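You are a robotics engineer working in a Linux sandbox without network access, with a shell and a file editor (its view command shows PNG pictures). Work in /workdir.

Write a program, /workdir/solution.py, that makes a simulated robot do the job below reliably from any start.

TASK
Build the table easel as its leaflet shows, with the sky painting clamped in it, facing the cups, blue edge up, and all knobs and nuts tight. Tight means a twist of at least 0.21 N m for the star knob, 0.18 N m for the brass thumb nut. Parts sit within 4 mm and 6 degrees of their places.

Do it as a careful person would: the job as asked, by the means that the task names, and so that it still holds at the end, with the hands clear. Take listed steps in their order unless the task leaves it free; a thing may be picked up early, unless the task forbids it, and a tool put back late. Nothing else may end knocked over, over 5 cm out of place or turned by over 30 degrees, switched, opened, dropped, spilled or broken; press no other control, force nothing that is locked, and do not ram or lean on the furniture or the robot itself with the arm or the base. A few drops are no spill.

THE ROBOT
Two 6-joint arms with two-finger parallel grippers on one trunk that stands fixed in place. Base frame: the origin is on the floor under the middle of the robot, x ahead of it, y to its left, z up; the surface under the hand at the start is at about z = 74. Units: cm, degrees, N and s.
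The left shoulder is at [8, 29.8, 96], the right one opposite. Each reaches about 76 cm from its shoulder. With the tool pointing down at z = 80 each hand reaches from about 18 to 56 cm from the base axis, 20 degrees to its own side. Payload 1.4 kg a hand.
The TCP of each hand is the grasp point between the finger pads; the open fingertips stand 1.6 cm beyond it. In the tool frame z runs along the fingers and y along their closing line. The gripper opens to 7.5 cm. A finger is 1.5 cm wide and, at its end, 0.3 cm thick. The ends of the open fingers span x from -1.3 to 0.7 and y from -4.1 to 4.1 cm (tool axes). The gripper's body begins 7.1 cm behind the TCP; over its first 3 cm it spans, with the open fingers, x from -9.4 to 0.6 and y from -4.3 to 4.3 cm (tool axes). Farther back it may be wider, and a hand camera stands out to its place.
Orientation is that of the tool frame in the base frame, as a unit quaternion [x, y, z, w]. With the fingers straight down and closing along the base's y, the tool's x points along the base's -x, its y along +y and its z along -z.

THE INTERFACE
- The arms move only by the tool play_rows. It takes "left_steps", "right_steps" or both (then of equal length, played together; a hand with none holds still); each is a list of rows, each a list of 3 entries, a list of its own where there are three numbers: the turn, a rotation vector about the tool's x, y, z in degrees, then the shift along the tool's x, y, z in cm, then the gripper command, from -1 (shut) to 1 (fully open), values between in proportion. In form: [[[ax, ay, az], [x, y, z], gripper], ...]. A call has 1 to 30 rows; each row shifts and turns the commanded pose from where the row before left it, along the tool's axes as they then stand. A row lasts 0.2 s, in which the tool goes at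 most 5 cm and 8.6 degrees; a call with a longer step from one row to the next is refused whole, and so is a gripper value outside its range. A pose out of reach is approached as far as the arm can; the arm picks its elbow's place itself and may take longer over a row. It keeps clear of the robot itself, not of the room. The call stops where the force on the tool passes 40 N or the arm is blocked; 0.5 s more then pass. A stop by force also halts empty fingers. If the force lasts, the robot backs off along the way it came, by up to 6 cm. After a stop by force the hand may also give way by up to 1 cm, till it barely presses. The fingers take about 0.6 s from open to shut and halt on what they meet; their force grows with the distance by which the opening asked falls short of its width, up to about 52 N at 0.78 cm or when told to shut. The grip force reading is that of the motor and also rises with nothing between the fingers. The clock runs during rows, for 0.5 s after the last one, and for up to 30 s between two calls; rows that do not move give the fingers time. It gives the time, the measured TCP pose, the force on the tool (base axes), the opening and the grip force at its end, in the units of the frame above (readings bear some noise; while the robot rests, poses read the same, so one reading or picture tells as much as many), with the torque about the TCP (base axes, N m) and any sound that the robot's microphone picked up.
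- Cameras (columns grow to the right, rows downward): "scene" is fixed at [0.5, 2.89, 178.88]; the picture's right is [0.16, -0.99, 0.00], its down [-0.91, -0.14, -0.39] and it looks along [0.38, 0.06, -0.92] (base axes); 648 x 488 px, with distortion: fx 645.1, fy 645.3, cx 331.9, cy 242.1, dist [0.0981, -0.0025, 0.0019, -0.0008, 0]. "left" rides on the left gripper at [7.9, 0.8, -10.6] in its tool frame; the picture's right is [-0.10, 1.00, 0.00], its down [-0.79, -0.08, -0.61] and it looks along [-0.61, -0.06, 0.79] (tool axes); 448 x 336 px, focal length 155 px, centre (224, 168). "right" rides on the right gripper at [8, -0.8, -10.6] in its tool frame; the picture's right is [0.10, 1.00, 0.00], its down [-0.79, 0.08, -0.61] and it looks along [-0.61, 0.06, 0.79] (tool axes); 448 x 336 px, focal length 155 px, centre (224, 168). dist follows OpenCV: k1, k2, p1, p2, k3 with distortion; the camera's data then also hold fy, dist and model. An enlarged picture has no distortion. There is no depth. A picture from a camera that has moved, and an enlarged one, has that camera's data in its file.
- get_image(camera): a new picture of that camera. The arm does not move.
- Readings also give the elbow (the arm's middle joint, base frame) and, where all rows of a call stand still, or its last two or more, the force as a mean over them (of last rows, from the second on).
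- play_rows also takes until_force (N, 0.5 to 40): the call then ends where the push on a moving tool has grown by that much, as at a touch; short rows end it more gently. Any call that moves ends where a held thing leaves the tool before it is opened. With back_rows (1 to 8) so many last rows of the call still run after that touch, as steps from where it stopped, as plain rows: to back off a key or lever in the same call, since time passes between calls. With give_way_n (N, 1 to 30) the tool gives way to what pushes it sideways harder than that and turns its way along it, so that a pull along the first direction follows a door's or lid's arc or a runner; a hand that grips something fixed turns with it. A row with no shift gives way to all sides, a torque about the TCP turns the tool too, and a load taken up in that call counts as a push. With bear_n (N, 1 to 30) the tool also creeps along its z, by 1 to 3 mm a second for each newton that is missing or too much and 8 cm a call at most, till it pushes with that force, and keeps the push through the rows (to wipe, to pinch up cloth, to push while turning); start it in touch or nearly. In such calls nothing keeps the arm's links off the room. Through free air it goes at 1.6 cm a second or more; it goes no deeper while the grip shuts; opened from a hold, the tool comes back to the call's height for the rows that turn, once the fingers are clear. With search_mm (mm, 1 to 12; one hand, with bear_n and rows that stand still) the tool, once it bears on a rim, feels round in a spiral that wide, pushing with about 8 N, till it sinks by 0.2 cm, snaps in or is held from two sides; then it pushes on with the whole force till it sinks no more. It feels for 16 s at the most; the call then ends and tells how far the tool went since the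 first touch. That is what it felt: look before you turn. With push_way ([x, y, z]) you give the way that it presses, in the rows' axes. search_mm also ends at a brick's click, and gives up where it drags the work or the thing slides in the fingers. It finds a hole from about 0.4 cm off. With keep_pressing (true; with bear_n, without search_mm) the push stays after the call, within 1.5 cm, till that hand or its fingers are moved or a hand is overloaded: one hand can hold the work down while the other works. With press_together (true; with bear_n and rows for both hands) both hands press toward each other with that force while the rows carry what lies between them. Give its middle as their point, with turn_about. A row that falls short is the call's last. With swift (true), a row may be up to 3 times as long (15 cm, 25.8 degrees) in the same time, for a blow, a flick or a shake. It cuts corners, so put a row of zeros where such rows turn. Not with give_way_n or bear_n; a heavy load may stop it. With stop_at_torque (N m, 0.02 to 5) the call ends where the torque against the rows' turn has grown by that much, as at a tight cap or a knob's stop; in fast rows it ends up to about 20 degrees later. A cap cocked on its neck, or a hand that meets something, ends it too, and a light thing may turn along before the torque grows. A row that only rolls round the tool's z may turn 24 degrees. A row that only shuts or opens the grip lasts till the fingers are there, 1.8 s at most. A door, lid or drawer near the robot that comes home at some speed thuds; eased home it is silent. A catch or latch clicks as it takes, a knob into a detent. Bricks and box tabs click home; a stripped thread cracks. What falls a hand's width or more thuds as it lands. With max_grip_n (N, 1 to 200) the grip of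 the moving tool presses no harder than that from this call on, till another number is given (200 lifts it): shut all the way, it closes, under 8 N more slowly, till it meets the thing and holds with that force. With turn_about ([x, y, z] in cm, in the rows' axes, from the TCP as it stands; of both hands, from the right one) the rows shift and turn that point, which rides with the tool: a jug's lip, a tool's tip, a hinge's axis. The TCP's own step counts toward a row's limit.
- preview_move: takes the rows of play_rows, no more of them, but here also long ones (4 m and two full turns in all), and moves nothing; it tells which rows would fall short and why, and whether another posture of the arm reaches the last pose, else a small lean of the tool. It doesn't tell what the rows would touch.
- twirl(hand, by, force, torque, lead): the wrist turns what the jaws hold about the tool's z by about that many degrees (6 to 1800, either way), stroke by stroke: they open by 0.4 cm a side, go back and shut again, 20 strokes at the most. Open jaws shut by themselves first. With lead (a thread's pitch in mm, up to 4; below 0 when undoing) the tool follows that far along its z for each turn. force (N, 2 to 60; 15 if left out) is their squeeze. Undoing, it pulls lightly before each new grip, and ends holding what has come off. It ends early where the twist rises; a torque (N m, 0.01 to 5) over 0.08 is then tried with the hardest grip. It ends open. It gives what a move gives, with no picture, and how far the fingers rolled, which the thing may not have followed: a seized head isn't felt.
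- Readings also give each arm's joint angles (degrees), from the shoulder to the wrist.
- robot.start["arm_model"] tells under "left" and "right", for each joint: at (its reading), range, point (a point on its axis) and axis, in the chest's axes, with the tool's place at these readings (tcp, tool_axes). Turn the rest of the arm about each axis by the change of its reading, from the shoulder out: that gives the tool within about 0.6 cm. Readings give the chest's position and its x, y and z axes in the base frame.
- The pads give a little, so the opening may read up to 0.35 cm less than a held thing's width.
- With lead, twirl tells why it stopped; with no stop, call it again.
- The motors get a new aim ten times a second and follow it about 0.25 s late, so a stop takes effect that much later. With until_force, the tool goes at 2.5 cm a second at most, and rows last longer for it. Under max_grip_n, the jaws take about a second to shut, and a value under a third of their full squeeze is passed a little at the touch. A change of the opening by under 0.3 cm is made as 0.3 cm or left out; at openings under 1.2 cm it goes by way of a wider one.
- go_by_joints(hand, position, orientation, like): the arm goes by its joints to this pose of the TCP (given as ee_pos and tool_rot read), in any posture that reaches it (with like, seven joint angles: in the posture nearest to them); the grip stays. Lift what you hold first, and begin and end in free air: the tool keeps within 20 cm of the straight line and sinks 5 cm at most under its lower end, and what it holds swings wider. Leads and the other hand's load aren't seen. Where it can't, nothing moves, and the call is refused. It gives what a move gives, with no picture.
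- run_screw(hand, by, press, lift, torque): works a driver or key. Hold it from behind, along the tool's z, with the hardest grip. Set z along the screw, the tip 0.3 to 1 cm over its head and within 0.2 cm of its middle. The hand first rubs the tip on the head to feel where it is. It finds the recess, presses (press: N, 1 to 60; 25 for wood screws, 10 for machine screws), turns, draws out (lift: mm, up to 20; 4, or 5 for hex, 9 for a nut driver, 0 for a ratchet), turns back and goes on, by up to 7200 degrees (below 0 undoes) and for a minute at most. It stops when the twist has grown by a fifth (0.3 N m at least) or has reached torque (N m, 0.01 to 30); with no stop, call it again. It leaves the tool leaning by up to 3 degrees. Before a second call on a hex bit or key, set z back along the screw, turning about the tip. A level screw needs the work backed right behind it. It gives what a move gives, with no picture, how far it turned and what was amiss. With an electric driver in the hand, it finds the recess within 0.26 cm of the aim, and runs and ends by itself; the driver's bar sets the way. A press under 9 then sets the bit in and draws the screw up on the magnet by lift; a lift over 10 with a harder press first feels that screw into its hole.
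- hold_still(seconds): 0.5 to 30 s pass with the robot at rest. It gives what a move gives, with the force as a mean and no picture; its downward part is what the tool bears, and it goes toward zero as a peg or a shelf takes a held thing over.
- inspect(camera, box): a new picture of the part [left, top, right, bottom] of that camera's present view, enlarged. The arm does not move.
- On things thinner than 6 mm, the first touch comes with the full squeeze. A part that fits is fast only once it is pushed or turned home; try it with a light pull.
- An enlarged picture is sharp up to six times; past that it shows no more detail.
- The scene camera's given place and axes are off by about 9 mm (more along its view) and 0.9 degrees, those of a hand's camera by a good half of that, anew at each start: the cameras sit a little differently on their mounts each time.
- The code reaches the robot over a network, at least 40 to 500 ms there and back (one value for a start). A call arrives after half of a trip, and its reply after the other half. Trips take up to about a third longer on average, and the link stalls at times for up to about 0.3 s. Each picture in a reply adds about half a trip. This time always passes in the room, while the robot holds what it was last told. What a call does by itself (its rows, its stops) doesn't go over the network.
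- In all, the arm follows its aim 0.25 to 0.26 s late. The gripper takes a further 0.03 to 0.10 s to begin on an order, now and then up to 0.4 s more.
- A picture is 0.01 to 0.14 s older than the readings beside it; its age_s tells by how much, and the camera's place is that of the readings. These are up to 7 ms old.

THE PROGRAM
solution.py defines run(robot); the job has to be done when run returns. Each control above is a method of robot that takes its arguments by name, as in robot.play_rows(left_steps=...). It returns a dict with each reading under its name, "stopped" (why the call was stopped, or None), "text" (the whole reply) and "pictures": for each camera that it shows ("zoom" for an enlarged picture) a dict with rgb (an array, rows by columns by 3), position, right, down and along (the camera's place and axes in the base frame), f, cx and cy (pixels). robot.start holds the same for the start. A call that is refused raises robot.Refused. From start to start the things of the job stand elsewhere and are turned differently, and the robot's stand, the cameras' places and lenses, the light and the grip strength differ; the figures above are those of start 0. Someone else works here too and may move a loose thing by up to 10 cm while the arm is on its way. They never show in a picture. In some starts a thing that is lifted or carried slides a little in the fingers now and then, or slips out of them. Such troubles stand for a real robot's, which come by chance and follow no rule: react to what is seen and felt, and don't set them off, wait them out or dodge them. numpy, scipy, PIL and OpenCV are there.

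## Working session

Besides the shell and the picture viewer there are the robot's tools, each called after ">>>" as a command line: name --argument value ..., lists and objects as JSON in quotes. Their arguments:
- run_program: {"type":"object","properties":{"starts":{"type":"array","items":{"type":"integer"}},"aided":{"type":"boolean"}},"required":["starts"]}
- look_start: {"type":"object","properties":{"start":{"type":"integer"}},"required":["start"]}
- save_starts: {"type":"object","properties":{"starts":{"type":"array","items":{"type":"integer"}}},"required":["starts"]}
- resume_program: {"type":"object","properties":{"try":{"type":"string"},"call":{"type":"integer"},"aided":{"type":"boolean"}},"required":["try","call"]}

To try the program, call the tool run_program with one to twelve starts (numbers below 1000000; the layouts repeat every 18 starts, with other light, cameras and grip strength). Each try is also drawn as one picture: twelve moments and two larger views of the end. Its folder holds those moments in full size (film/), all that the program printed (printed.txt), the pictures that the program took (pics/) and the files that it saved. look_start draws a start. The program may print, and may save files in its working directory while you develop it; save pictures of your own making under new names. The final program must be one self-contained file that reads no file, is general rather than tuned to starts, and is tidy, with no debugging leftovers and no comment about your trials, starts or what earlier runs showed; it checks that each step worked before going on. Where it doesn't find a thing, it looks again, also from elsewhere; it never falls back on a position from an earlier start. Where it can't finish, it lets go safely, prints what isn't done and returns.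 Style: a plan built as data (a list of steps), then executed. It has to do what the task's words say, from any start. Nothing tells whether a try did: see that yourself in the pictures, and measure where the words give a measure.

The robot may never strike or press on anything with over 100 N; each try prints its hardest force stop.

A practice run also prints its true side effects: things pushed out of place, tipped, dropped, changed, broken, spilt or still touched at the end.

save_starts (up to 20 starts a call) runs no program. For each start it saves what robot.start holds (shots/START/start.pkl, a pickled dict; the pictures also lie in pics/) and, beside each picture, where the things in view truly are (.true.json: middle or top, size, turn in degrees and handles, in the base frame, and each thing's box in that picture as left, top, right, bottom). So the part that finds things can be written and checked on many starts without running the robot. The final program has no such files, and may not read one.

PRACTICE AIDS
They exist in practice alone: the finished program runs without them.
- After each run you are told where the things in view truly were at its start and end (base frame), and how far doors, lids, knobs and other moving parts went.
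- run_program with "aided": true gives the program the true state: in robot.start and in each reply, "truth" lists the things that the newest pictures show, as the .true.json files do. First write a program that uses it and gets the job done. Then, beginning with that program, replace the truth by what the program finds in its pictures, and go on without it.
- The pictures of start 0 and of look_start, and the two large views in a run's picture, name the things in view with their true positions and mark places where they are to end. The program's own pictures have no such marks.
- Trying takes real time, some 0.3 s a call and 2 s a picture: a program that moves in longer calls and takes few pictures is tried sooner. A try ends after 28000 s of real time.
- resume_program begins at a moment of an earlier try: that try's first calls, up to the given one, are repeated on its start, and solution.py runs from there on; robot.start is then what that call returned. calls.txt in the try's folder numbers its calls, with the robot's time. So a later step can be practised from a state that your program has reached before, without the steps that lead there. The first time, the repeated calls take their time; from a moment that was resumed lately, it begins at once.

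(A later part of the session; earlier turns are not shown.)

```bash
cd /workdir && cat src/k_carry.py src/z_run.py
```

```text
# ---------------------------------------------------------------- picking up, carrying and putting down

RELAY = {kind: 11.0 for kind in HANDLING} | {"peg": 15.0, "painting": 20.0}
HOOK, MIDWAY, ARMS_LENGTH, MARGINS = 0.45, 40.0, 64.5, (2.2, 1.0)
LAYINGS = {kind: [turn(Z, yaw) @ REST[kind] for yaw in range(0, 360 // len(handling.turns), 15)] for kind, handling in HANDLING.items()}
LAYINGS["upright"] = [turn(Z, yaw) @ REST["upright"] for yaw in range(0, 360, 15)]
LAYINGS["peg"] += [turn(Z, yaw) @ STANCES["peg"][1][1] for yaw in range(0, 360, 45)]
# The painting may be taken askew: the closing fingers turn it, holder and all, into line with themselves.
SKEWS = {"painting": (0, -10, 10, -18, 18)}
FIRM = Body("table", None, np.eye(4))
APRON = Shape().box(both(14), (-10, 8), (0, 30))


def close_up(part):
    """What to enlarge when looking at a part: nothing for a big one."""
    return reach_of(part) if is_small(part) else None


def ghost(kind, T):
    """A part where it is yet to come."""
    return Body(kind, SHAPES[kind], T, FIRM)


def any_hold(arms, kind):
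    return {(arm, held): Option(0.0, arm, held, None) for arm in arms for held in HANDLING[kind].grasps}


class Carrier(Scout):
    """Moves the parts about on the table."""

    def __init__(self, robot):
        super().__init__(robot)
        self.misses = collections.Counter()

    def fixed_things(self, but=()):
        return [thing for thing in self.things if not any(body in but or body.kind == "tool" for body in thing.chain())] + self.fixtures

    def ghosts(self, part, T):
        """A part with all that it bears, as they would stand with the part at T."""
        return [ghost(thing.kind, T @ inv(part.T) @ thing.T) for thing in self.things if part in thing.chain()]

    def loose(self, kind):
        return [thing for thing in self.things if thing.kind == kind and thing.parent is None]

    def picks(self, part, obstacles):
        """The ways to take hold of a part, or the one way in which it is held."""
        for arm in self.arms:
            if arm.load is part:
                return {(arm, arm.grasp): Option(0.0, arm, arm.grasp, None)}
        obstacles = [body for body in obstacles if part not in body.chain()]
        slide = [shift(overhang(part), 0, height) for height in (4.5, 0.4) if overhang(part)]
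        parts = [body for body in obstacles if body.kind in HANDLING]
        if slide and clearance(apply(slide[1] @ part.T, part.shape.cloud(1.0)), parts, floor=0) < 0.3:
            return {}
        offsets = np.array(slide + [over(part, lift[2, 3]) for lift in LIFT])
        found = [option._replace(cost=option.cost + abs(skew) / 2.5 + 2.5 * self.misses[part, key] ** 2)
                 for skew in SKEWS.get(part.kind, (0,))
                 for key, option in options(self.arms, part.kind, part.T, offsets, obstacles, skew).items()]
        return {(option.arm, option.grasp): option for option in sorted(found, key=lambda option: -option.cost)}

    def free_spots(self, part, poses, obstacles, margin):
        """Which of the poses keep the part on the table and leave the margin between it and the obstacles."""
        P = ((poses[:, None, :3, :3] @ part.shape.cloud(2.0)[:, :, None])[..., 0] + poses[:, None, :3, 3]).reshape(-1, 3)
        return ((distances(P, obstacles) > margin) & self.clutter.bears(P)).reshape(len(poses), -1).all(1)

    def plan_relay(self, part, puts, now, then, spared=(), stand=None, margin=MARGINS[0]):
        """The cost, pick and put of a move on the table after which the part can be taken with a grasp of puts.

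        It is to be out of the way of the spared options, and of the easel where that stands or is to stand."""
        now, then = ([body for body in bodies if body is self.holder or part not in body.chain()] for bodies in (now, then))
        picks, best = self.picks(part, now), (math.inf, None, None)
        if not picks or not puts:
            return best
        spots = np.array([on_table(x, y, 0) @ T for x in range(21, 58, 3) for y in range(-39, 52, 3) for T in LAYINGS[part.kind]])
        eases = {key: key[1].cost + ease(*key, part.kind, spots, LIFT[::2]).min(1) for key in {**picks, **puts}}
        gives, takes = (np.array([option.cost + eases[key] for key, option in found.items()]) for found in (picks, puts))
        costs = gives.min(0) + takes.min(0) + np.linalg.norm(spots[:, :3, 3] - part.T[:3, 3], axis=1) / 40
        order = np.argsort(costs)[:np.isfinite(costs).sum()]
        if len(order):
            apron = Body("room", APRON, self.base.T if stand is None else stand)
            order = order[self.free_spots(part, spots[order], list({*now, *then, apron}), margin)]
        order = (k for k in order[:600] if all(option.room(self.ghosts(part, spots[k])) > 1.5 for option in spared))
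        for k in itertools.islice(order, 80):
            if costs[k] > best[0] - 1:
                break
            give, take = list(picks)[gives[:, k].argmin()], list(puts)[takes[:, k].argmin()]
            put = best_turn(*give, part.kind, spots[k], LIFT, now)
            cost = picks[give].cost + give[1].cost + put.cost + puts[take].cost + take[1].cost
            if cost < best[0]:
                cost += best_turn(*take, part.kind, spots[k], LIFT, then).cost
                best = min(best, (cost, picks[give], put), key=lambda item: item[0])
        return best

    def clasp(self, arm, part, held):
        for gap in [held.width - 0.9] * (held in BY_SOCKET) + [0]:
            self.open(arm, gap, max_grip_n=HANDLING[part.kind].squeeze)
            if abs(arm.gap - held.width + 0.1) > 0.45:
                self.open(arm, held.opening)
                self.withdraw(arm)
                raise Trouble("the fingers did not close on the %s" % part.kind)
        self.taken_from[part] = part.T
        part.parent, part.local, arm.load, arm.grasp, arm.taken_by = arm.tool, inv(held.pose), part, held, held
        self.doubt.reset(part, IN_HAND)
        if self.holder.parent is part:
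            self.holder.attach(None)
            self.taken_from[part] = self.holder.local = shift(*part.T[:2, 3], TABLE + HOLDER_FLOOR) @ turn(Z, heading(part.T))

    def release(self, arm, parent, T, doubt):
        part = arm.load
        self.open(arm, min(arm.grasp.opening, arm.grasp.width + 1.3))
        arm.load, part.parent = None, parent
        part.place(T)
        self.doubt.reset(part, doubt)

    def withdraw(self, arm, far=4.0):
        """Draw the open hand off along the freest line."""
        T, best = arm.tool.T, (-math.inf, None)
        for way in (Z, -T[:3, 2], unit(Z - T[:3, 2]), -unit(T[:3, 2] * (1, 1, 0))):
            qs = np.array([arm.joints_for(shift(*(way * d)) @ T, 1) for d in np.linspace(0, far, 5)[1:]])
            if slack(qs).min() > 0:
                rooms = [arm.room([q], arm.gap, self.obstacles(arm), floor=TABLE - 1) for q in qs]
                best = max(best, (min(rooms) + 0.2 * rooms[-1], tuple(way)))
        if best[1] is None or self.glide(arm, shift(*(far * np.array(best[1]))) @ T):
            raise Trouble("the %s hand can't draw back" % arm.side)

    def draw_off(self, arm, gap):
        """Draw the hand back till its fingers could go to this gap and meet nothing."""
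        for _ in range(3):
            if min(arm.room([arm.q], width, self.obstacles(arm)) for width in np.linspace(arm.gap, gap, 4)) < 0.7:
                self.withdraw(arm, 2.5)

    def spread(self, arm, gap):
        """Make an arm ready for work, with the fingers set to this gap."""
        self.draw_off(arm, gap)
        self.park(self.other(arm))
        before = arm.gap
        self.open(arm, gap)
        if abs(arm.gap - gap) > 0.5:
            self.open(arm, before)
            self.withdraw(arm)
            raise Trouble("something is in the %s fingers' way" % arm.side)

    def close_in(self, arm, goal, look, close, looks=2):
        """Bring the tool to the pose that goal() tells, till a look confirms it."""
        for _ in range(looks):
            self.settle(arm, goal(), close=close)
            look()
            far, angle = gap_between(arm.tool.T, goal())
            note("align", fmt(inv(goal()) @ arm.tool.T))
            if far < close and angle < 6 * close:
                return
        self.settle(arm, goal(), close=close)

    def eye_up(self, arm, part):
        """Look at a part that is to be picked up; one that seems to have been moved is to be sought properly."""
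        before = part.T
        views = self.look(arm, close_up(part), part, afar=box_corners(*both(7, arm.tool.T[:3, 3])) if self.other(arm).watching else None)
        if gap_between(before, part.T)[0] > 1.2 or not (is_small(part) or part in self.unmoved or self.confirmed(views, part, True) > 0.62):
            raise Lost(part)

    def dip(self, arm, part, G, above):
        """Lower the tool to G on a part, one fingertip into a socket; if that lands on the rim, try beside."""
        for aside in (0, 0.2, -0.2, 0.35, -0.35):
            T = part.T @ shift(y=aside) @ G
            if aside:
                self.settle(arm, over(part, above) @ T, close=0.18)
            self.feed(arm, lambda height: over(part, height) @ T, above, 0, 12)
            if self.reply[arm.side + "_wrist_force"][2] < 14:
                return
            self.glide(arm, over(part, above) @ T)
        raise Trouble("the finger does not find the %s's socket" % part.kind)

    def pick(self, part, option):
        arm, held = option.arm, option.grasp
        if arm.load is part:
            return
        G = inv(part.T) @ option.pose @ held.pose
        try:
            self.spread(arm, held.opening + 1.2 * (part.kind in SKEWS))
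            self.travel(arm, over(part, LIFT[0, 2, 3]) @ part.T @ G)
            if overhang(part) and (part.T @ G)[0, 3] < FRONT + 5:
                self.watch(arm, (part.T @ G)[:3, 3])
            self.eye_up(arm, part)
            above = np.clip(part.bounds()[1][2] + (0.8 if part.kind == "peg" else 0.4) - apply(part.T @ G, TIPS)[:, 2].min(), 1.4, 3.0)
            self.close_in(arm, lambda: over(part, above) @ part.T @ G, lambda: self.eye_up(arm, part), 0.18, 1 + (held in BY_SOCKET))
            if held in BY_SOCKET:
                self.dip(arm, part, G, above)
            else:
                self.settle(arm, part.T @ G, 0.6, 0.12, 0.65)
            slide = overhang(part)
            self.clasp(arm, part, held)
        except Trouble as trouble:
            self.misses[part, (arm, held)] += not isinstance(trouble, Lost)
            raise
        if slide:
            self.glide(arm, shift(slide + 0.2, 0, 0.4) @ arm.tool.T, 0.5)
        self.glide(arm, LIFT[0] @ arm.tool.T)
        arm.travelled = True
        self.look(arm, close_up(part))
        self.park(self.other(arm))
        note("lifted", fmt(held.pose @ part.local))

    def feed(self, arm, goal, start, end, rows, wiggle=(0, 0, 0)):
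        """Carry the held part, or the tool, from goal(start) to goal(end), trembling, and wiggled along its x and y and about its z."""
        steps, G = np.arange(1, rows + 1), inv(arm.load.local) if arm.load else np.eye(4)
        sizes = np.minimum(1, np.minimum(steps, rows - steps) / 3)
        asides = wiggle * sizes[:, None] * np.sin(steps[:, None] * np.pi / (3, 7, 4))
        aims = [self.reading_for(arm, goal(start + (end - start) * min(1, k / (rows - 2))) @ shift(x, y) @ turn(Z, yaw) @ G)
                for k, (x, y, yaw) in zip(steps, asides)]
        return self.play(arm, self.shaken(arm, aims, 0.8 * sizes))

    def put_down(self, arm, T):
        part = arm.load
        self.travel(arm, LIFT[0] @ T @ inv(part.local))
        self.close_in(arm, lambda: shift(z=1.0) @ T @ inv(part.local), lambda: self.look(arm, close_up(part)), 0.25)
        self.feed(arm, lambda height: shift(z=height) @ T, 1.0, -0.15, 8)
        self.release(arm, None, T, LYING * (1.5, 0.3, 0.3))
        self.withdraw(arm)
        self.look(arm, close_up(part), part)

    def shift_part(self, part, pick, put):
        note("shift", part.kind, pick.arm.side, which(pick.grasp), fmt(put.pose))
        self.pick(part, pick)
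        self.put_down(pick.arm, put.pose)

    def plan_stow(self, part, spared, stand=None, puts=None, ghosts=()):
        """The pick and put that take a part out of the way, to where it can be picked up again: for the puts, if it may be."""
        things = self.fixed_things()
        for wish, margin in itertools.product((puts, any_hold(self.arms, part.kind)), MARGINS):
            _, pick, put = self.plan_relay(part, wish, things, [*things, *ghosts], spared, stand, margin)
            if pick:
                break
        return pick, put

    def empty_hands(self, but=None):
        """Put down what is still held from a try that was broken off; a big part of this kind gets more tries with the same hold."""
        for arm in self.arms:
            if arm.load and (arm.load.kind != but or is_small(arm.load) or self.misses[arm.load, (arm, arm.taken_by)] > 2):
                put = self.plan_stow(arm.load, [])[1]
                if put is None:
                    arm.grasp, arm.load.local = arm.taken_by, inv(arm.taken_by.pose)
                    put = self.plan_stow(arm.load, [])[1]
                if put:
                    self.put_down(arm, put.pose)
                elif arm.load.kind != but:
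                    raise Trouble("there is no place to put the %s down" % arm.load.kind)

    def make_way(self, part, wish, site, base_too=False):
        """Stow, off the site, one of the fewest loose parts without which wish(obstacles) has options; tells whether it did."""
        def cheapest(but):
            return sorted(filter(None, wish(self.fixed_things(but + [part]))), key=lambda option: option.cost)[:2]

        blockers = [thing for thing in self.things if thing.parent is None and thing is not part and (base_too or thing is not self.base)]
        found = cheapest(blockers)
        if not found:
            return False
        for other in sorted(blockers, key=lambda thing: -np.linalg.norm((thing.T - part.T)[:3, 3])):
            fewer = [thing for thing in blockers if thing is not other]
            still = cheapest(fewer)
            if still:
                blockers, found = fewer, still
        for other in blockers:
            pick, put = self.plan_stow(other, found, site)
            if pick:
                self.shift_part(other, pick, put)
                return True
        return False

    def touch(self, part, option, normal, moves):
        """Set shut fingertips on a part, and move them by the steps given."""
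        arm, T = option.arm, option.pose
        note("touch", part.kind, arm.side, fmt(T), np.round(moves, 1).tolist())
        G, root = inv(part.T) @ T, part.chain()[-1]
        self.spread(arm, 0.0)
        self.travel(arm, hover(T, normal))
        self.look(arm, close_up(part), root)
        self.close_in(arm, lambda: shift(*(0.8 * normal)) @ part.T @ G, lambda: self.look(arm, close_up(part), root), 0.15, 1)
        T = part.T @ G
        for move in moves:
            self.glide(arm, shift(*move) @ T, 0.3)
        self.glide(arm, hover(arm.tool.T, normal))

    def picks_after(self, part, move, obstacles):
        """The ways to take hold of a part once it has been pushed along."""
        return self.picks(Body(part.kind, part.shape, shift(*move) @ part.T), obstacles)

    def plan_drag(self, part, others):
        """How a fingertip can draw a part out from the stand, or in from afar: the options in turn, and the move.

        It hooks over the far edge, or else rubs the part along by its top, which gains only a little at a time."""
        lo, hi = part.bounds()
        top, line = np.r_[(lo + hi)[:2] / 2, hi[2] - HOOK], np.arange(-15, 15, 0.1)
        firm = [body for body in others if body is not self.fixtures[0]]
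        for hooked, angle in itertools.product((True, False) * (part.kind != "painting"), (0, 15, -15, 30, -30, 60, -60, 90, -90)):
            way = turn(Z, 180 * (top[0] > MIDWAY) + angle)[:3, 0]
            for far in (3.5, 4.5, 6, 2.2):
                poses = np.array([shift(*(way * far * s)) @ part.T for s in (0.6, 0.9, 1.0)])
                if self.free_spots(part, poses, firm, 0.4).all() and self.picks_after(part, 0.9 * far * way, others):
                    within = line[part.shape.distance(apply(inv(part.T), top + line[:, None] * way)) < 0.01]
                    edge, move = top + way * (within.min(initial=0) if hooked else within.max(initial=0)), (far + hooked) * way
                    for behind in [(0.8, 1.2)] if hooked else [(2.2,), (1.4,), (0.9, 0.55)]:
                        points = edge - np.outer(behind, way)
                        touch = best_touch(self.arms, points, Z, [0 * move, move], others, part, 0.1 if hooked else 0.75)
                        if touch:
                            return [touch, touch._replace(pose=shift(*move) @ touch.pose)], move
                    break
        return [], None

    def plan_sweep(self, part, others):
        """How the side of the held rail can sweep a small part toward a shoulder: the options in turn, and the move."""
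        def remoteness(move):
            return min(np.linalg.norm((middle + move - shoulder(arm.side))[:2]) for arm in self.arms)

        def offsets(move):
            return np.array([LIFT[0], np.eye(4), shift(*(3.5 * unit(move))), shift(*(move + 0.4 * unit(move)))])

        def start_of(move, end):
            T = on_table(*middle[:2], math.degrees(math.atan2(move[1], move[0])) + 90)
            x, y, _ = apply(inv(T) @ part.T, part.shape.corners).max(0)
            return T @ shift(end * (6.7 - x), y + 1.6, 0.3)

        middle = np.mean(part.bounds(), 0)
        moves = [turn(Z, angle)[:3, 0] * far for angle in range(80, 286, 5) for far in (5, 7, 9, 11)]
        moves = [move for move in moves if remoteness(move) < max(ARMS_LENGTH, remoteness(0) + 0.5)
                 and self.free_spots(part, offsets(move)[2:] @ part.T, others, 1.5).all()]
        for bar in self.loose("rail"):
            picks, rest = self.picks(bar, others + [part]), [body for body in others if body is not bar]
            ranked = sorted(((not self.picks_after(part, 0.9 * move, others), move) for move in moves if picks),
                            key=lambda item: (item[0], max(ARMS_LENGTH, remoteness(item[1])) + np.linalg.norm(item[1]) / 20))
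            # The map of the clutter errs on the safe side; to get a part away from it, the rail may start within its fringe.
            cramped = not self.free_spots(part, part.T[None], self.fixtures[1:], 3.4)[0]
            for start, gain in [(rest, 0.5)] + cramped * [([body for body in rest if body.kind != "clutter"], -0.5)]:
                for (stuck, move), end in itertools.product(ranked, (-1, 1)):
                    T = start_of(move, end)
                    if (not (stuck and remoteness(move) > remoteness(0) - gain) and self.free_spots(bar, T[None], start, 0.4).all()
                            and self.free_spots(bar, offsets(move)[2:] @ T, rest, 0.4).all()):
                        _, pick, put = best_pair(picks, options(self.arms, "rail", T, offsets(move), rest))
                        if pick:
                            return [pick, put], offsets(move)[-1, :3, 3]
        return [], None

    def sweep(self, part, pick, put, move):
        """Take the rail, sweep a part along with it, and lay the rail back."""
        def tool(offset):
            return shift(*offset) @ pose(put.pose[:3, :3], part.T[:3, 3] + beside) @ inv(bar.local)

        arm, bar, beside = pick.arm, self.loose("rail")[0], (put.pose - part.T)[:3, 3]
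        note("sweep", part.kind, arm.side, which(pick.grasp), fmt(put.pose), move.round(1))
        self.pick(bar, pick)
        self.travel(arm, tool(3 * Z + 4 * unit(beside - (beside @ unit(move)) * unit(move))))
        self.look(arm, reach_of(part, 5), part)
        self.close_in(arm, lambda: tool(1.7 * Z), lambda: self.look(arm, reach_of(part, 5), part), 0.15)
        self.settle(arm, tool(0 * Z), close=0.15)
        self.glide(arm, tool(move), 0.4)
        self.glide(arm, tool(0.93 * move + 4.5 * Z))
        self.shoved(part, move)
        self.put_down(arm, pick.pose)

    def shoved(self, part, move):
        part.local = shift(*(move - 0.6 * unit(move))) @ part.local
        self.doubt.reset(part, LYING * (8, 1.0, 1.0))

    def free_up(self, part, base_too=False):
        """Do something for a part that no hand can pick up: move another aside, or draw it over the table. Tells whether it did."""
        def clear_for(wish):
            return self.make_way(part, wish, on_table(*part.T[:2, 3], 90), base_too)

        def clear_for_hand():
            return clear_for(lambda others: self.picks(part, others).values())

        swept = part.T[0, 3] > MIDWAY and is_small(part)
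        plan = self.plan_sweep if swept else self.plan_drag
        if swept and clear_for_hand():
            return True
        steps, move = plan(part, self.fixed_things([part]))
        if not steps:
            tools = [bar for bar in self.loose("rail") if swept and not self.picks(bar, self.fixed_things())]
            return (not swept and clear_for_hand() or clear_for(lambda others: plan(part, others)[0])
                    or any(map(self.free_up, tools)) or self.clutter.trim(apply(part.T, part.shape.corners)))
        if swept:
            self.sweep(part, *steps, move)
        else:
            self.touch(part, steps[0], Z, [0 * move, move])
            self.shoved(part, move)
        self.find_again(part)
        return True


# ---------------------------------------------------------------- the plan

UPPER_WORKS = ["right upright", "left upright", "right peg", "left peg", "ledge", "painting", "top clamp", "head rail",
               "left nut", "right nut", "left cup", "right cup"]
PLAN = [
    ("survey",),
    ("mount", "foot beam"),
    ("mount", "left knob"), ("tighten", "left knob"),
    ("mount", "right knob"), ("tighten", "right knob"),
    ("gather",), ("face_easel", UPPER_WORKS), ("gather",), ("lay_ready", UPPER_WORKS),
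    ("mount", "right upright"), ("mount", "left upright"),
    ("mount", "right peg"), ("mount", "left peg"),
    ("mount", "ledge"),
    ("mount", "painting"),
    ("mount", "top clamp"),
    ("mount", "head rail"),
    ("mount", "left nut"), ("tighten", "left nut"),
    ("mount", "right nut"), ("tighten", "right nut"),
    ("mount", "left cup"), ("mount", "right cup"),
    ("stand_clear",),
]
WORK = ("mount", "tighten")
TRIES = 8


def title(step):
    return " ".join(word for word in step if isinstance(word, str))


def attempt(builder, step):
    """Carry out one step of the plan, with some new tries; returns what kept it from being done, if anything."""
    trouble = None
    for k in range(TRIES):
        try:
            if isinstance(trouble, Lost):
                builder.find_again(trouble.body)
            elif k % 3 == 2:
                builder.look_round()
            getattr(builder, step[0])(*step[1:])
            return None
        except Exception as error:
            trouble = error
            note("TROUBLE", step[0], error, "" if isinstance(error, Trouble) else "BUG " + traceback.format_exc())
            print("Try %d at '%s' was broken off: %s." % (k + 1, title(step), error))
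    return trouble


def run(robot):
    builder = begin(robot)
    for k, step in enumerate(PLAN):
        if not checkpoint(builder, k, step):
            continue
        trouble = attempt(builder, step)
        if trouble:
            attempt(builder, PLAN[-1])
            print("Stopped, because %s. Not done: %s." % (trouble, "; ".join(title(step) for step in PLAN[k:] if step[0] in WORK)))
            return
    print("The easel is built.")
```

```bash
cd /workdir && cat src/g_find.py && sed -n 1,150p src/i_scout.py
```

```text
# ---------------------------------------------------------------- finding things in pictures

# Tints are the logarithms of red / green, blue / green and green, less those of the mat: the usual ones and their spread.
MAT = [((0, 0, 0), (0.035, 0.05, 0.8))]
PALE_WOOD = [((0.28, -0.12, 0.05), (0.07, 0.1, 0.35))]
DARK_WOOD = [((0.32, -0.06, -0.5), (0.1, 0.1, 0.4))]
BRASS = [((0.3, -0.65, -0.3), (0.12, 0.25, 0.5)), ((0.12, -0.1, 0.35), (0.06, 0.2, 0.15))]
BLACK = [((0.11, 0.11, -0.75), (0.06, 0.07, 0.4))]
STEEL = [((0.105, 0.1, -0.1), (0.04, 0.05, 0.8))]
WHITE = [((0.12, 0.11, 0.25), (0.05, 0.07, 0.3)), ((0.14, 0.09, 0.5), (0.08, 0.1, 0.2))]
Face = collections.namedtuple("Face", "tint height length width holes")
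FACES = {"base": Face(PALE_WOOD, BOARD, 25, 14.5, [(x, STUD_Y, BOARD + 0.4) for x in both(STUD_X)]),
         "beam": Face(DARK_WOOD, BEAM, 24, 4, []),
         "ledge": Face(PALE_WOOD, LEDGE, 21, 5.6, [(x, LEDGE_Y + 0.3, LEDGE) for x in both(POST_X)]),
         "clamp": Face(DARK_WOOD, 2.3, 15, 5.8, [(x, CLAMP_Y + 0.3, 2.3) for x in both(POST_X)]),
         "upright": Face(PALE_WOOD, 1.8, 1.8, 23.6, [(0, -0.9, CROSS_HOLE)]),
         "rail": Face(PALE_WOOD, 1.2, 13.6, 2.4, []),
         "painting": Face(WHITE, 13.8, 18, 1.8, []),
         "cup": Face(STEEL, 3.0, 4.2, 4.2, []),
         "knob": Face(BLACK, 1.4, 3, 3, []),
         "nut": Face(BRASS, 1.4, 2.6, 2.6, []),
         "peg": Face(STEEL, 4.7, 1.3, 1.3, [])}
REST = {kind: np.eye(4) for kind in FACES} | {"upright": shift(0, -11.8, 0.9) @ turn(X, -90)}
# How a part may lie, the usual way first: the painting comes in a holder, and a peg may topple.
STANCES = {kind: [(face, REST[kind])] for kind, face in FACES.items()}
STANCES["painting"].insert(0, (FACES["painting"], shift(z=HOLDER_FLOOR)))
STANCES["peg"].append((Face(STEEL, 1.2, 1.2, 4.6, []), shift(0, -2.7, 0.7) @ turn(X, -90)))
CELL = 0.4
AREA = np.stack(np.meshgrid(np.arange(10, 80, CELL), np.arange(-50, 62, CELL), indexing="ij"), -1)


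def likeness(tints, usual):
    return np.max([np.exp(-0.5 * np.square((tints - np.float32(mean)) / np.float32(spread)).sum(-1)) for mean, spread in usual], 0)


class Sight(View):
    """A view that is kept for later, with its camera and the robot fixed as they stood."""

    def __init__(self, view, robot):
        self.__dict__.update(view.__dict__, camera=Body("camera", None, view.camera.T), charts={})
        self.robot = [body if body.shape is STAND else Body("robot", body.shape, body.T) for body in robot
                      if body.kind != "lens" or body.parent is not view.camera.parent]
        self.blind = self.cover(self.robot)
        levels = np.log(cv2.GaussianBlur(self.rgb, (0, 0), 0.8).astype(np.float32) + 6)
        self.tints = np.dstack([levels[..., 0] - levels[..., 1], levels[..., 2] - levels[..., 1], levels[..., 1]])
        green = self.tints[::3, ::3][(self.tints[::3, ::3] * (1, 1, -1) < (-0.05, -0.01, -4.3)).all(-1)]
        self.tints -= np.median(green, 0) if len(green) > 200 else np.float32((-0.12, -0.1, 5.2))
        self.mat = likeness(self.tints, MAT)

    def cover(self, bodies):
        """The pixels in which these bodies hide the table, and a rim round them."""
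        U = np.stack(np.meshgrid(*(np.arange(2, n, 4) for n in self.size)), -1)
        hidden = self.hidden(self.ground(U, TABLE).reshape(-1, 3), bodies).reshape(U.shape[:2])
        return cv2.resize(cv2.dilate(hidden.astype(np.uint8), np.ones((3, 3))), tuple(self.size), interpolation=cv2.INTER_NEAREST) > 0

    def sample(self, image, P):
        """What an image of this view has at the points, and how sharply it shows them: not at all where it doesn't."""
        Q = apply(inv(self.camera.T), P)
        U = self.project(Q)
        u, v = np.moveaxis(np.clip(U + 0.5, 0, self.size - 1).astype(int), -1, 0)
        sharp = np.minimum(self.f[0] * Q[..., 2] / (Q * Q).sum(-1), 4.5) ** 2
        return image[v, u], sharp * (self.inside(U, 1) & (Q[..., 2] > 2) & ~self.blind[v, u])


def mean_over(sights, images, P, unseen):
    total, weight = unseen, 1.0
    for sight, image in zip(sights, images):
        values, sharp = sight.sample(image, P)
        total, weight = total + values * sharp, weight + sharp
    return total / weight


def level(z, grid=AREA):
    return np.dstack([grid, np.full(grid.shape[:2], TABLE + z)])


def candidates(face, sights, others):
    """Poses on the table at which a patch of the right size and tint lies, the likeliest first, with their scores."""
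    chart = mean_over(sights, [likeness(sight.tints, face.tint) for sight in sights], level(face.height), 0.25)
    if others:
        taken = distances(level(1.0).reshape(-1, 3), others) < 0.2
        chart[taken.reshape(chart.shape)] = 0.0
    mats = [sight.mat for sight in sights]
    chart *= 1 - mean_over(sights, mats, level(face.height), 0.2)
    if face.length == face.width:
        chart -= np.maximum(*(cv2.morphologyEx(chart, cv2.MORPH_OPEN, np.ones(strip)) for strip in ((1, 25), (25, 1))))
    bare = mean_over(sights, mats, level(0), 0.2).astype(np.float32)
    n = math.ceil(math.hypot(face.length, face.width) / 2 / CELL) + 8
    offsets = np.stack(np.meshgrid(*[np.arange(-n, n + 1) * CELL] * 2, indexing="ij"), -1)
    yaws = [0] if face.length == face.width else range(0, 180, 3)
    scores = []
    for yaw in yaws:
        off = np.abs(offsets @ turn(Z, yaw)[:2, :2])
        out = np.linalg.norm(off, axis=2) - face.width / 2 if len(yaws) == 1 else (off - (face.length / 2, face.width / 2)).max(2)
        inner, rim = np.clip(0.5 - out / CELL, 0, 1), np.clip(1.5 - np.abs(out - 0.8) / CELL, 0, 1)
        round_about = (np.abs(out - 1.8) < 1.2).astype(float)
        contrast = cv2.filter2D(chart.astype(np.float32), -1, inner / inner.sum() - 0.8 * rim / rim.sum())
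        scores.append(contrast * np.minimum(1, cv2.filter2D(bare, -1, round_about / round_about.sum()) / 0.35))
    best, way = np.max(scores, 0), np.argmax(scores, 0)
    peaks = np.argwhere((best == cv2.dilate(best, np.ones((7, 7)))) & (best > 0.1))
    peaks = sorted(map(tuple, peaks), key=lambda peak: -best[peak])
    return [(best[peak], on_table(*AREA[peak], yaws[way[peak]])) for peak in peaks]


def blueness(sights, T):
    """How much bluer a painting at T is in front near its top than near its foot."""
    P = apply(T, [(x, -0.9, z) for z in (11.5, 3.5) for x in (-6, -3, 0, 3, 6)])
    facing = [sight for sight in sights if apply(inv(T), sight.camera.T[:3, 3])[1] < -4]
    blue = mean_over(facing, [sight.tints[..., 1] for sight in facing], P, np.zeros(len(P)))
    return float(np.median(blue[:5]) - np.median(blue[5:]))


def try_at(body, riders, T, rest, sights, others, rng):
    """Fit the body, with what rides on it, to the sights that show it best, beginning at T. Returns its support."""
    body.local = T @ rest
    P = apply(body.T, body.shape.cloud(3.0))
    best = sorted(((sight.sample(sight.blind, P)[1].mean(), k) for k, sight in enumerate(sights)), reverse=True)[:5]
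    shown = [sights[k] for sharp, k in best if sharp > 0.2]
    wide = np.clip(np.ptp(body.shape.corners, axis=0).max() / 12, 0.4, 1.2)
    alone = len({tuple(sight.camera.T[:3, 3]) for sight in sights}) == 1
    fit(shown, [body] + riders, {body: play((2 * alone, 2 * alone, 2), (wide, wide, alone))}, others + riders, rng=rng)
    each = np.array([(0, 0)] + [sight.support(part, others + riders + [body]) for sight in shown for part in [body] + riders])
    found = body.local @ inv(rest)
    body.local = on_table(*(T if alone else found)[:2, 3], heading(found)) @ rest
    return each[:, 0] @ each[:, 1] / (each[:, 1].sum() + 10)


def find(body, riders, sights, others, rng, near=None):
    """Search the sights for the body and leave it at its likeliest place. Returns how good a find that is."""
    best, firm = (0.0, body.local), [other for other in others if is_small(body) or not is_small(other)]
    stances, faced = STANCES[body.kind][:1 if near is None else None], near is not None and body.kind == "painting"
    for face, rest in stances[int(near[2, 3] < TABLE + 0.4):][:1] if faced else stances:
        found = [(score, T) for score, T in candidates(face, sights, others) if near is None or gap_between(near, T)[0] < 26]
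        two_ended = face.holes or body.kind == "painting" or rest[2, 2] < 0.5
        for score, T in found[:20]:
            if 0.85 + score / 3 < best[0] and score < found[0][0]:
                break
            for yaw in (180 * (T[:3, 0] @ near[:3, 0] < 0),) if faced else (0, 180) if two_ended else (0,):
                merit = try_at(body, riders, T @ turn(Z, yaw), rest, sights, others, rng) + score / 3
                if near is not None:
                    merit -= gap_between(near, body.local)[0] / 250
                if face.holes and not riders:
                    tints = [sight.sample(sight.tints, apply(body.T, face.holes)) for sight in sights]
                    filled = sum(likeness(tint, face.tint) @ sharp for tint, sharp in tints)
                    merit -= 0.15 * filled / (1 + sum(sharp.sum() for _, sharp in tints))
                if body.kind == "painting" and not faced:
                    merit += np.clip(blueness(sights, body.T), -0.3, 0.3) - 0.3
                if clearance(apply(body.T, body.shape.cloud(1.0)), firm, floor=0) < -0.4:
                    merit = 0.0
                note("try", body.kind, round(float(score), 2), round(float(merit), 2), fmt(body.T))
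                best = max(best, (merit, body.local), key=lambda item: item[0])
    body.local = best[1]
    return best[0]


def opened(mask, size):
    """The mask without what is narrower than the size."""
    return binary_opening(mask, np.ones((size, size)))


class Clutter:
    """All on the table that is neither mat nor a known thing, as high as the sights leave room for; what is narrow is low."""

    GRID = np.stack(np.meshgrid(np.arange(10.0, 95), np.arange(-70.0, 66), indexing="ij"), -1)
    TOP = 28
    trimmed = np.zeros(GRID.shape[:2], bool)

    def __init__(self, sights, things):
        mats = [cv2.erode((sight.mat > 0.3).astype(np.uint8), np.ones((2, 2))) for sight in sights]
        strange = [(mat == 0) & ~sight.cover(things) for sight, mat in zip(sights, mats)]
        clear = np.array([mean_over(sights, mats, level(z + 0.4, self.GRID), 0.0) > 0.12 for z in range(self.TOP)])
        known = distances(level(1.0, self.GRID).reshape(-1, 3), things).reshape(clear[0].shape) < 1.2
        bare = opened(mean_over(sights, mats, level(0, self.GRID), 0.0) + known > 0.4, 3).astype(np.uint8)
        patch = max(cv2.findContours(bare, cv2.RETR_EXTERNAL, cv2.CHAIN_APPROX_SIMPLE)[0], key=cv2.contourArea)
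        self.table = cv2.fillConvexPoly(np.zeros_like(bare), cv2.convexHull(patch), 1)
        odd = mean_over(sights, strange, level(0.4, self.GRID), 0.0) > 0.5
        odd = opened(odd & ~clear[0] & ~known & (cv2.erode(self.table, None) > 0), 2)
        filled = odd & ~np.maximum.accumulate(clear, 0)
        filled[5:] &= cv2.dilate(opened(odd, 7).astype(np.uint8), np.ones((7, 7))) > 0
        self.filled = np.moveaxis(filled, 0, -1)
        self.room = distance_transform_edt(~np.pad(self.filled, ((0, 0), (0, 0), (0, 5)))) - 0.7
        self.corners = box_corners(np.r_[self.GRID[0, 0], TABLE], np.r_[self.GRID[-1, -1], TABLE + self.TOP])

    def distance(self, P):
        return map_coordinates(self.room, (P - self.corners[0] - (0, 0, 0.4)).T, order=1, mode="nearest")

    def trim(self, P):
        """The map errs on the safe side: take it more tightly round points that lie hard by it. Tells whether it did."""
        near = (np.linalg.norm(self.GRID - P[:, :2].mean(0), axis=-1) < 10) & (self.distance(P).min() < 3) & ~self.trimmed
        self.room[near] += 1.1
        self.trimmed = self.trimmed | near
        return near.any()

    def bears(self, P):
        """Whether the table lies under the points."""
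        return map_coordinates(self.table, (P - self.corners[0]).T[:2], order=0) > 0


# ---------------------------------------------------------------- taking stock of the table

TILES = [box_corners((x, y, TABLE), (x + 32, y + 35, TABLE + 4)) for x in (13, 45) for y in (-45, -10, 25)]
TOURS = ((((31, 45, 96), 0, -10), ((33, 30, 95), -75, 5), ((42, 22, 97), -10, 15), ((31, 3, 95), 60, -10), ((38, 2, 96), -40, 10)),
         (((32, 38, 98), 60, 0), ((45, 38, 100), -30, 20), ((31, 16, 97), -80, -10), ((46, 8, 100), -15, 20), ((30, 20, 96), 0, -12)))
WATCHES = np.array([tool_at((0, 0, 0), yaw, pitch) for yaw in range(-150, 151, 15) for pitch in (-25, -10, 5, 20, 35, 50)])
GAZES = unit([(0, -0.55, 1), (-0.6, -0.4, 1), (0.6, -0.4, 1)])
KIT = ("base", "beam", "ledge", "clamp", "upright", "upright", "rail", "painting", "cup", "cup", "knob", "knob", "nut", "nut", "peg", "peg")
SURE, LIKELY = 0.8, 0.62


class Scout(Shop):
    """Finds the parts, and finds them again when they have been moved."""

    def __init__(self, robot):
        super().__init__(robot)
        self.parts = [Body(kind, SHAPES[kind], np.eye(4)) for kind in KIT]
        self.holder = Body("holder", HOLDER, np.eye(4), self.parts[KIT.index("painting")])
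        self.base, self.clutter, self.unmoved, self.searches = self.parts[0], None, set(), collections.Counter()

    def park(self, arm, first=True):
        """Take an arm out of the way; the other one goes before it if it has to."""
        home = forward(arm.side, (90 * SIDE[arm.side], 0, 82, 75, 0, 0))
        if gap_between(arm.reading, home)[0] > 8:
            way = self.way_to(arm, home)
            if way is None and first:
                self.park(self.other(arm), False)
            self.travel(arm, home, way)

    def watch(self, arm, point):
        """Post the other hand where its camera sees the point from another side than this arm's does, if it can."""
        other, eye = self.other(arm), arm.camera.T[:3, 3]
        rays = WATCHES[:, :3, :3] @ other.camera.local[:3, :3] @ GAZES.T
        posts = [(abs(ray @ unit(point - eye)) + far / 50 + 0.3 * (T[2, 2] > -0.9),
                  shift(*(point - far * ray - T[:3, :3] @ other.camera.local[:3, 3])) @ T)
                 for T, some in zip(WATCHES, rays) for ray in some.T for far in (20, 25, 31, 38)]
        costs = np.array([cost for cost, _ in posts]) + strain(other, np.array([[T] for _, T in posts])) / 25
        round_about = point + 1.4 * np.array([X, Y, -X, -Y, Z]) + 0.3 * Z
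        screens = [body for body in self.obstacles(other, [arm.load]) if isinstance(body.shape, Shape)]
        for k in np.argsort(costs)[:min(400, np.isfinite(costs).sum())]:
            T, q = posts[k][1], other.joints_for(posts[k][1], 1)
            eye = (T @ other.camera.local)[:3, 3]
            if slack(q) > 3 and other.room([q], other.gap, self.obstacles(other), floor=TABLE + 1) > 2.7 and sum(np.any(
                    [body.shape.hides(apply(inv(body.T), eye), apply(inv(body.T), round_about), 0.05) for body in screens], 0)) < 2:
                note("watch", round(costs[k], 2), fmt(T), eye - point)
                self.travel(other, T)
                self.look(other)
                other.watching = True
                return

    def search(self, parts, sights, least, doubt):
        """Search the sights for those of the parts that are not known, and tell whether any was found."""
        known, failed = len(self.things), set()
        for part in parts:
            if part not in self.things and part.kind not in failed:
                merit = find(part, [], sights, self.things, self.rng)
                note("find", part.kind, round(float(merit), 2), fmt(part.T))
                if merit < least:
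                    failed.add(part.kind)
                else:
                    self.things.append(part)
                    self.doubt.reset(part, doubt)
        return len(self.things) > known

    def keep(self, views, marks=(), screens=()):
        self.study(views, self.things + list(marks))
        return [Sight(view, [body for body in self.screens() if body.kind in ("robot", "lens") or body in screens]) for view in views]

    def tour(self, stations):
        """Pictures of the table from the scene camera and from above; yields those of each place."""
        for arm in self.arms:
            self.park(arm)
        yield [self.shoot(None, tile) for tile in TILES]
        for arm in self.arms:
            k = SIDE[arm.side]
            for (x, y, z), yaw, pitch in stations if arm.load is None else ():
                T = tool_at((x, k * y, z), k * yaw, pitch)
                q = arm.joints_for(T)
                if slack(q) > 1 and arm.room([q], arm.gap, self.obstacles(arm)) > 2.2:
                    self.travel(arm, T)
                    yield [self.shoot(arm)]
            self.park(arm)

    def review(self, album):
        """Go through the pictures again, to learn the robot's errors afresh from all that is known by now."""
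        now, sights = self.reply, []
        self.distrust()
        for thing in self.things:
            self.doubt.reset(thing, LYING * (1, 0.3, 0.3))
        self.doubt.widen_together({thing: play(0, (2, 2, 0)) for thing in self.things})
        for arm in self.arms:
            self.study([view for _, views in album for view in views if view.camera is arm.camera], arm.fingers)
        for reply, views in album:
            self.read(reply)
            self.study(views, self.things)
        for reply, views in album:
            self.read(reply)
            sights += self.keep(views, self.fixtures[:1])
        self.read(now)
        return sights

    def survey(self):
        """Find all the parts, and map what else is on the table."""
        album = []
        for stations in TOURS:
            for views in self.tour(stations):
                album.append((self.reply, views))
                if self.search(self.parts[:8], self.keep(views), 0.92, LYING * (3, 2, 2)):
                    self.study(views, self.things)
            sights, self.things = self.review(album), []
            for least in (SURE, LIKELY):
                if self.search(self.parts, sights, least, LYING):
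                    sights = self.review(album)
            if len(self.things) == len(self.parts):
                self.clutter = Clutter(sights, self.things)
                self.fixtures[1:] = [Body("clutter", self.clutter, np.eye(4)), self.holder]
                return
        raise Trouble("not found: " + ", ".join(part.kind for part in self.parts if part not in self.things))

    def look_round(self):
        """Look over the table afresh."""
        for thing in self.things:
            if thing.parent is None:
                self.doubt.widen(thing, LYING * (1.5, 0.5, 0.5))
        for views in self.tour(TOURS[0]):
            self.study(views, self.things)

    def find_again(self, body):
        """Look for a thing that has been moved, from more and more places; from still more, if it was sought before."""
        riders = [thing for thing in self.things if body in thing.chain()[1:]]
        others = [thing for thing in self.things if body not in thing.chain() and thing.chain()[-1].kind != "tool"]
        tall = [thing for thing in others if thing.bounds()[1][2] > TABLE + 6.5]
        was, sights = body.local, self.keep([self.shoot(arm) for arm in self.arms], screens=tall)
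        self.searches[body] += 1
        for stations, least in zip(TOURS, (SURE, LIKELY)):
            for views in self.tour(stations):
                sights += self.keep(views, screens=tall)
                if len(sights) < min(3 + 3 * self.searches[body], 14):
                    continue
                merit = find(body, riders, sights, others, self.rng, was)
                note("again", body.kind, round(float(merit), 2), fmt(body.T), fmt(was))
                if merit > least:
                    if gap_between(was, body.local)[0] < 0.6:
                        self.unmoved.add(body)
                    return self.doubt.reset(body, LYING * (1.5, 0.5, 0.5))
                body.local = was
        raise Trouble("the %s is nowhere to be seen" % body.kind)
```

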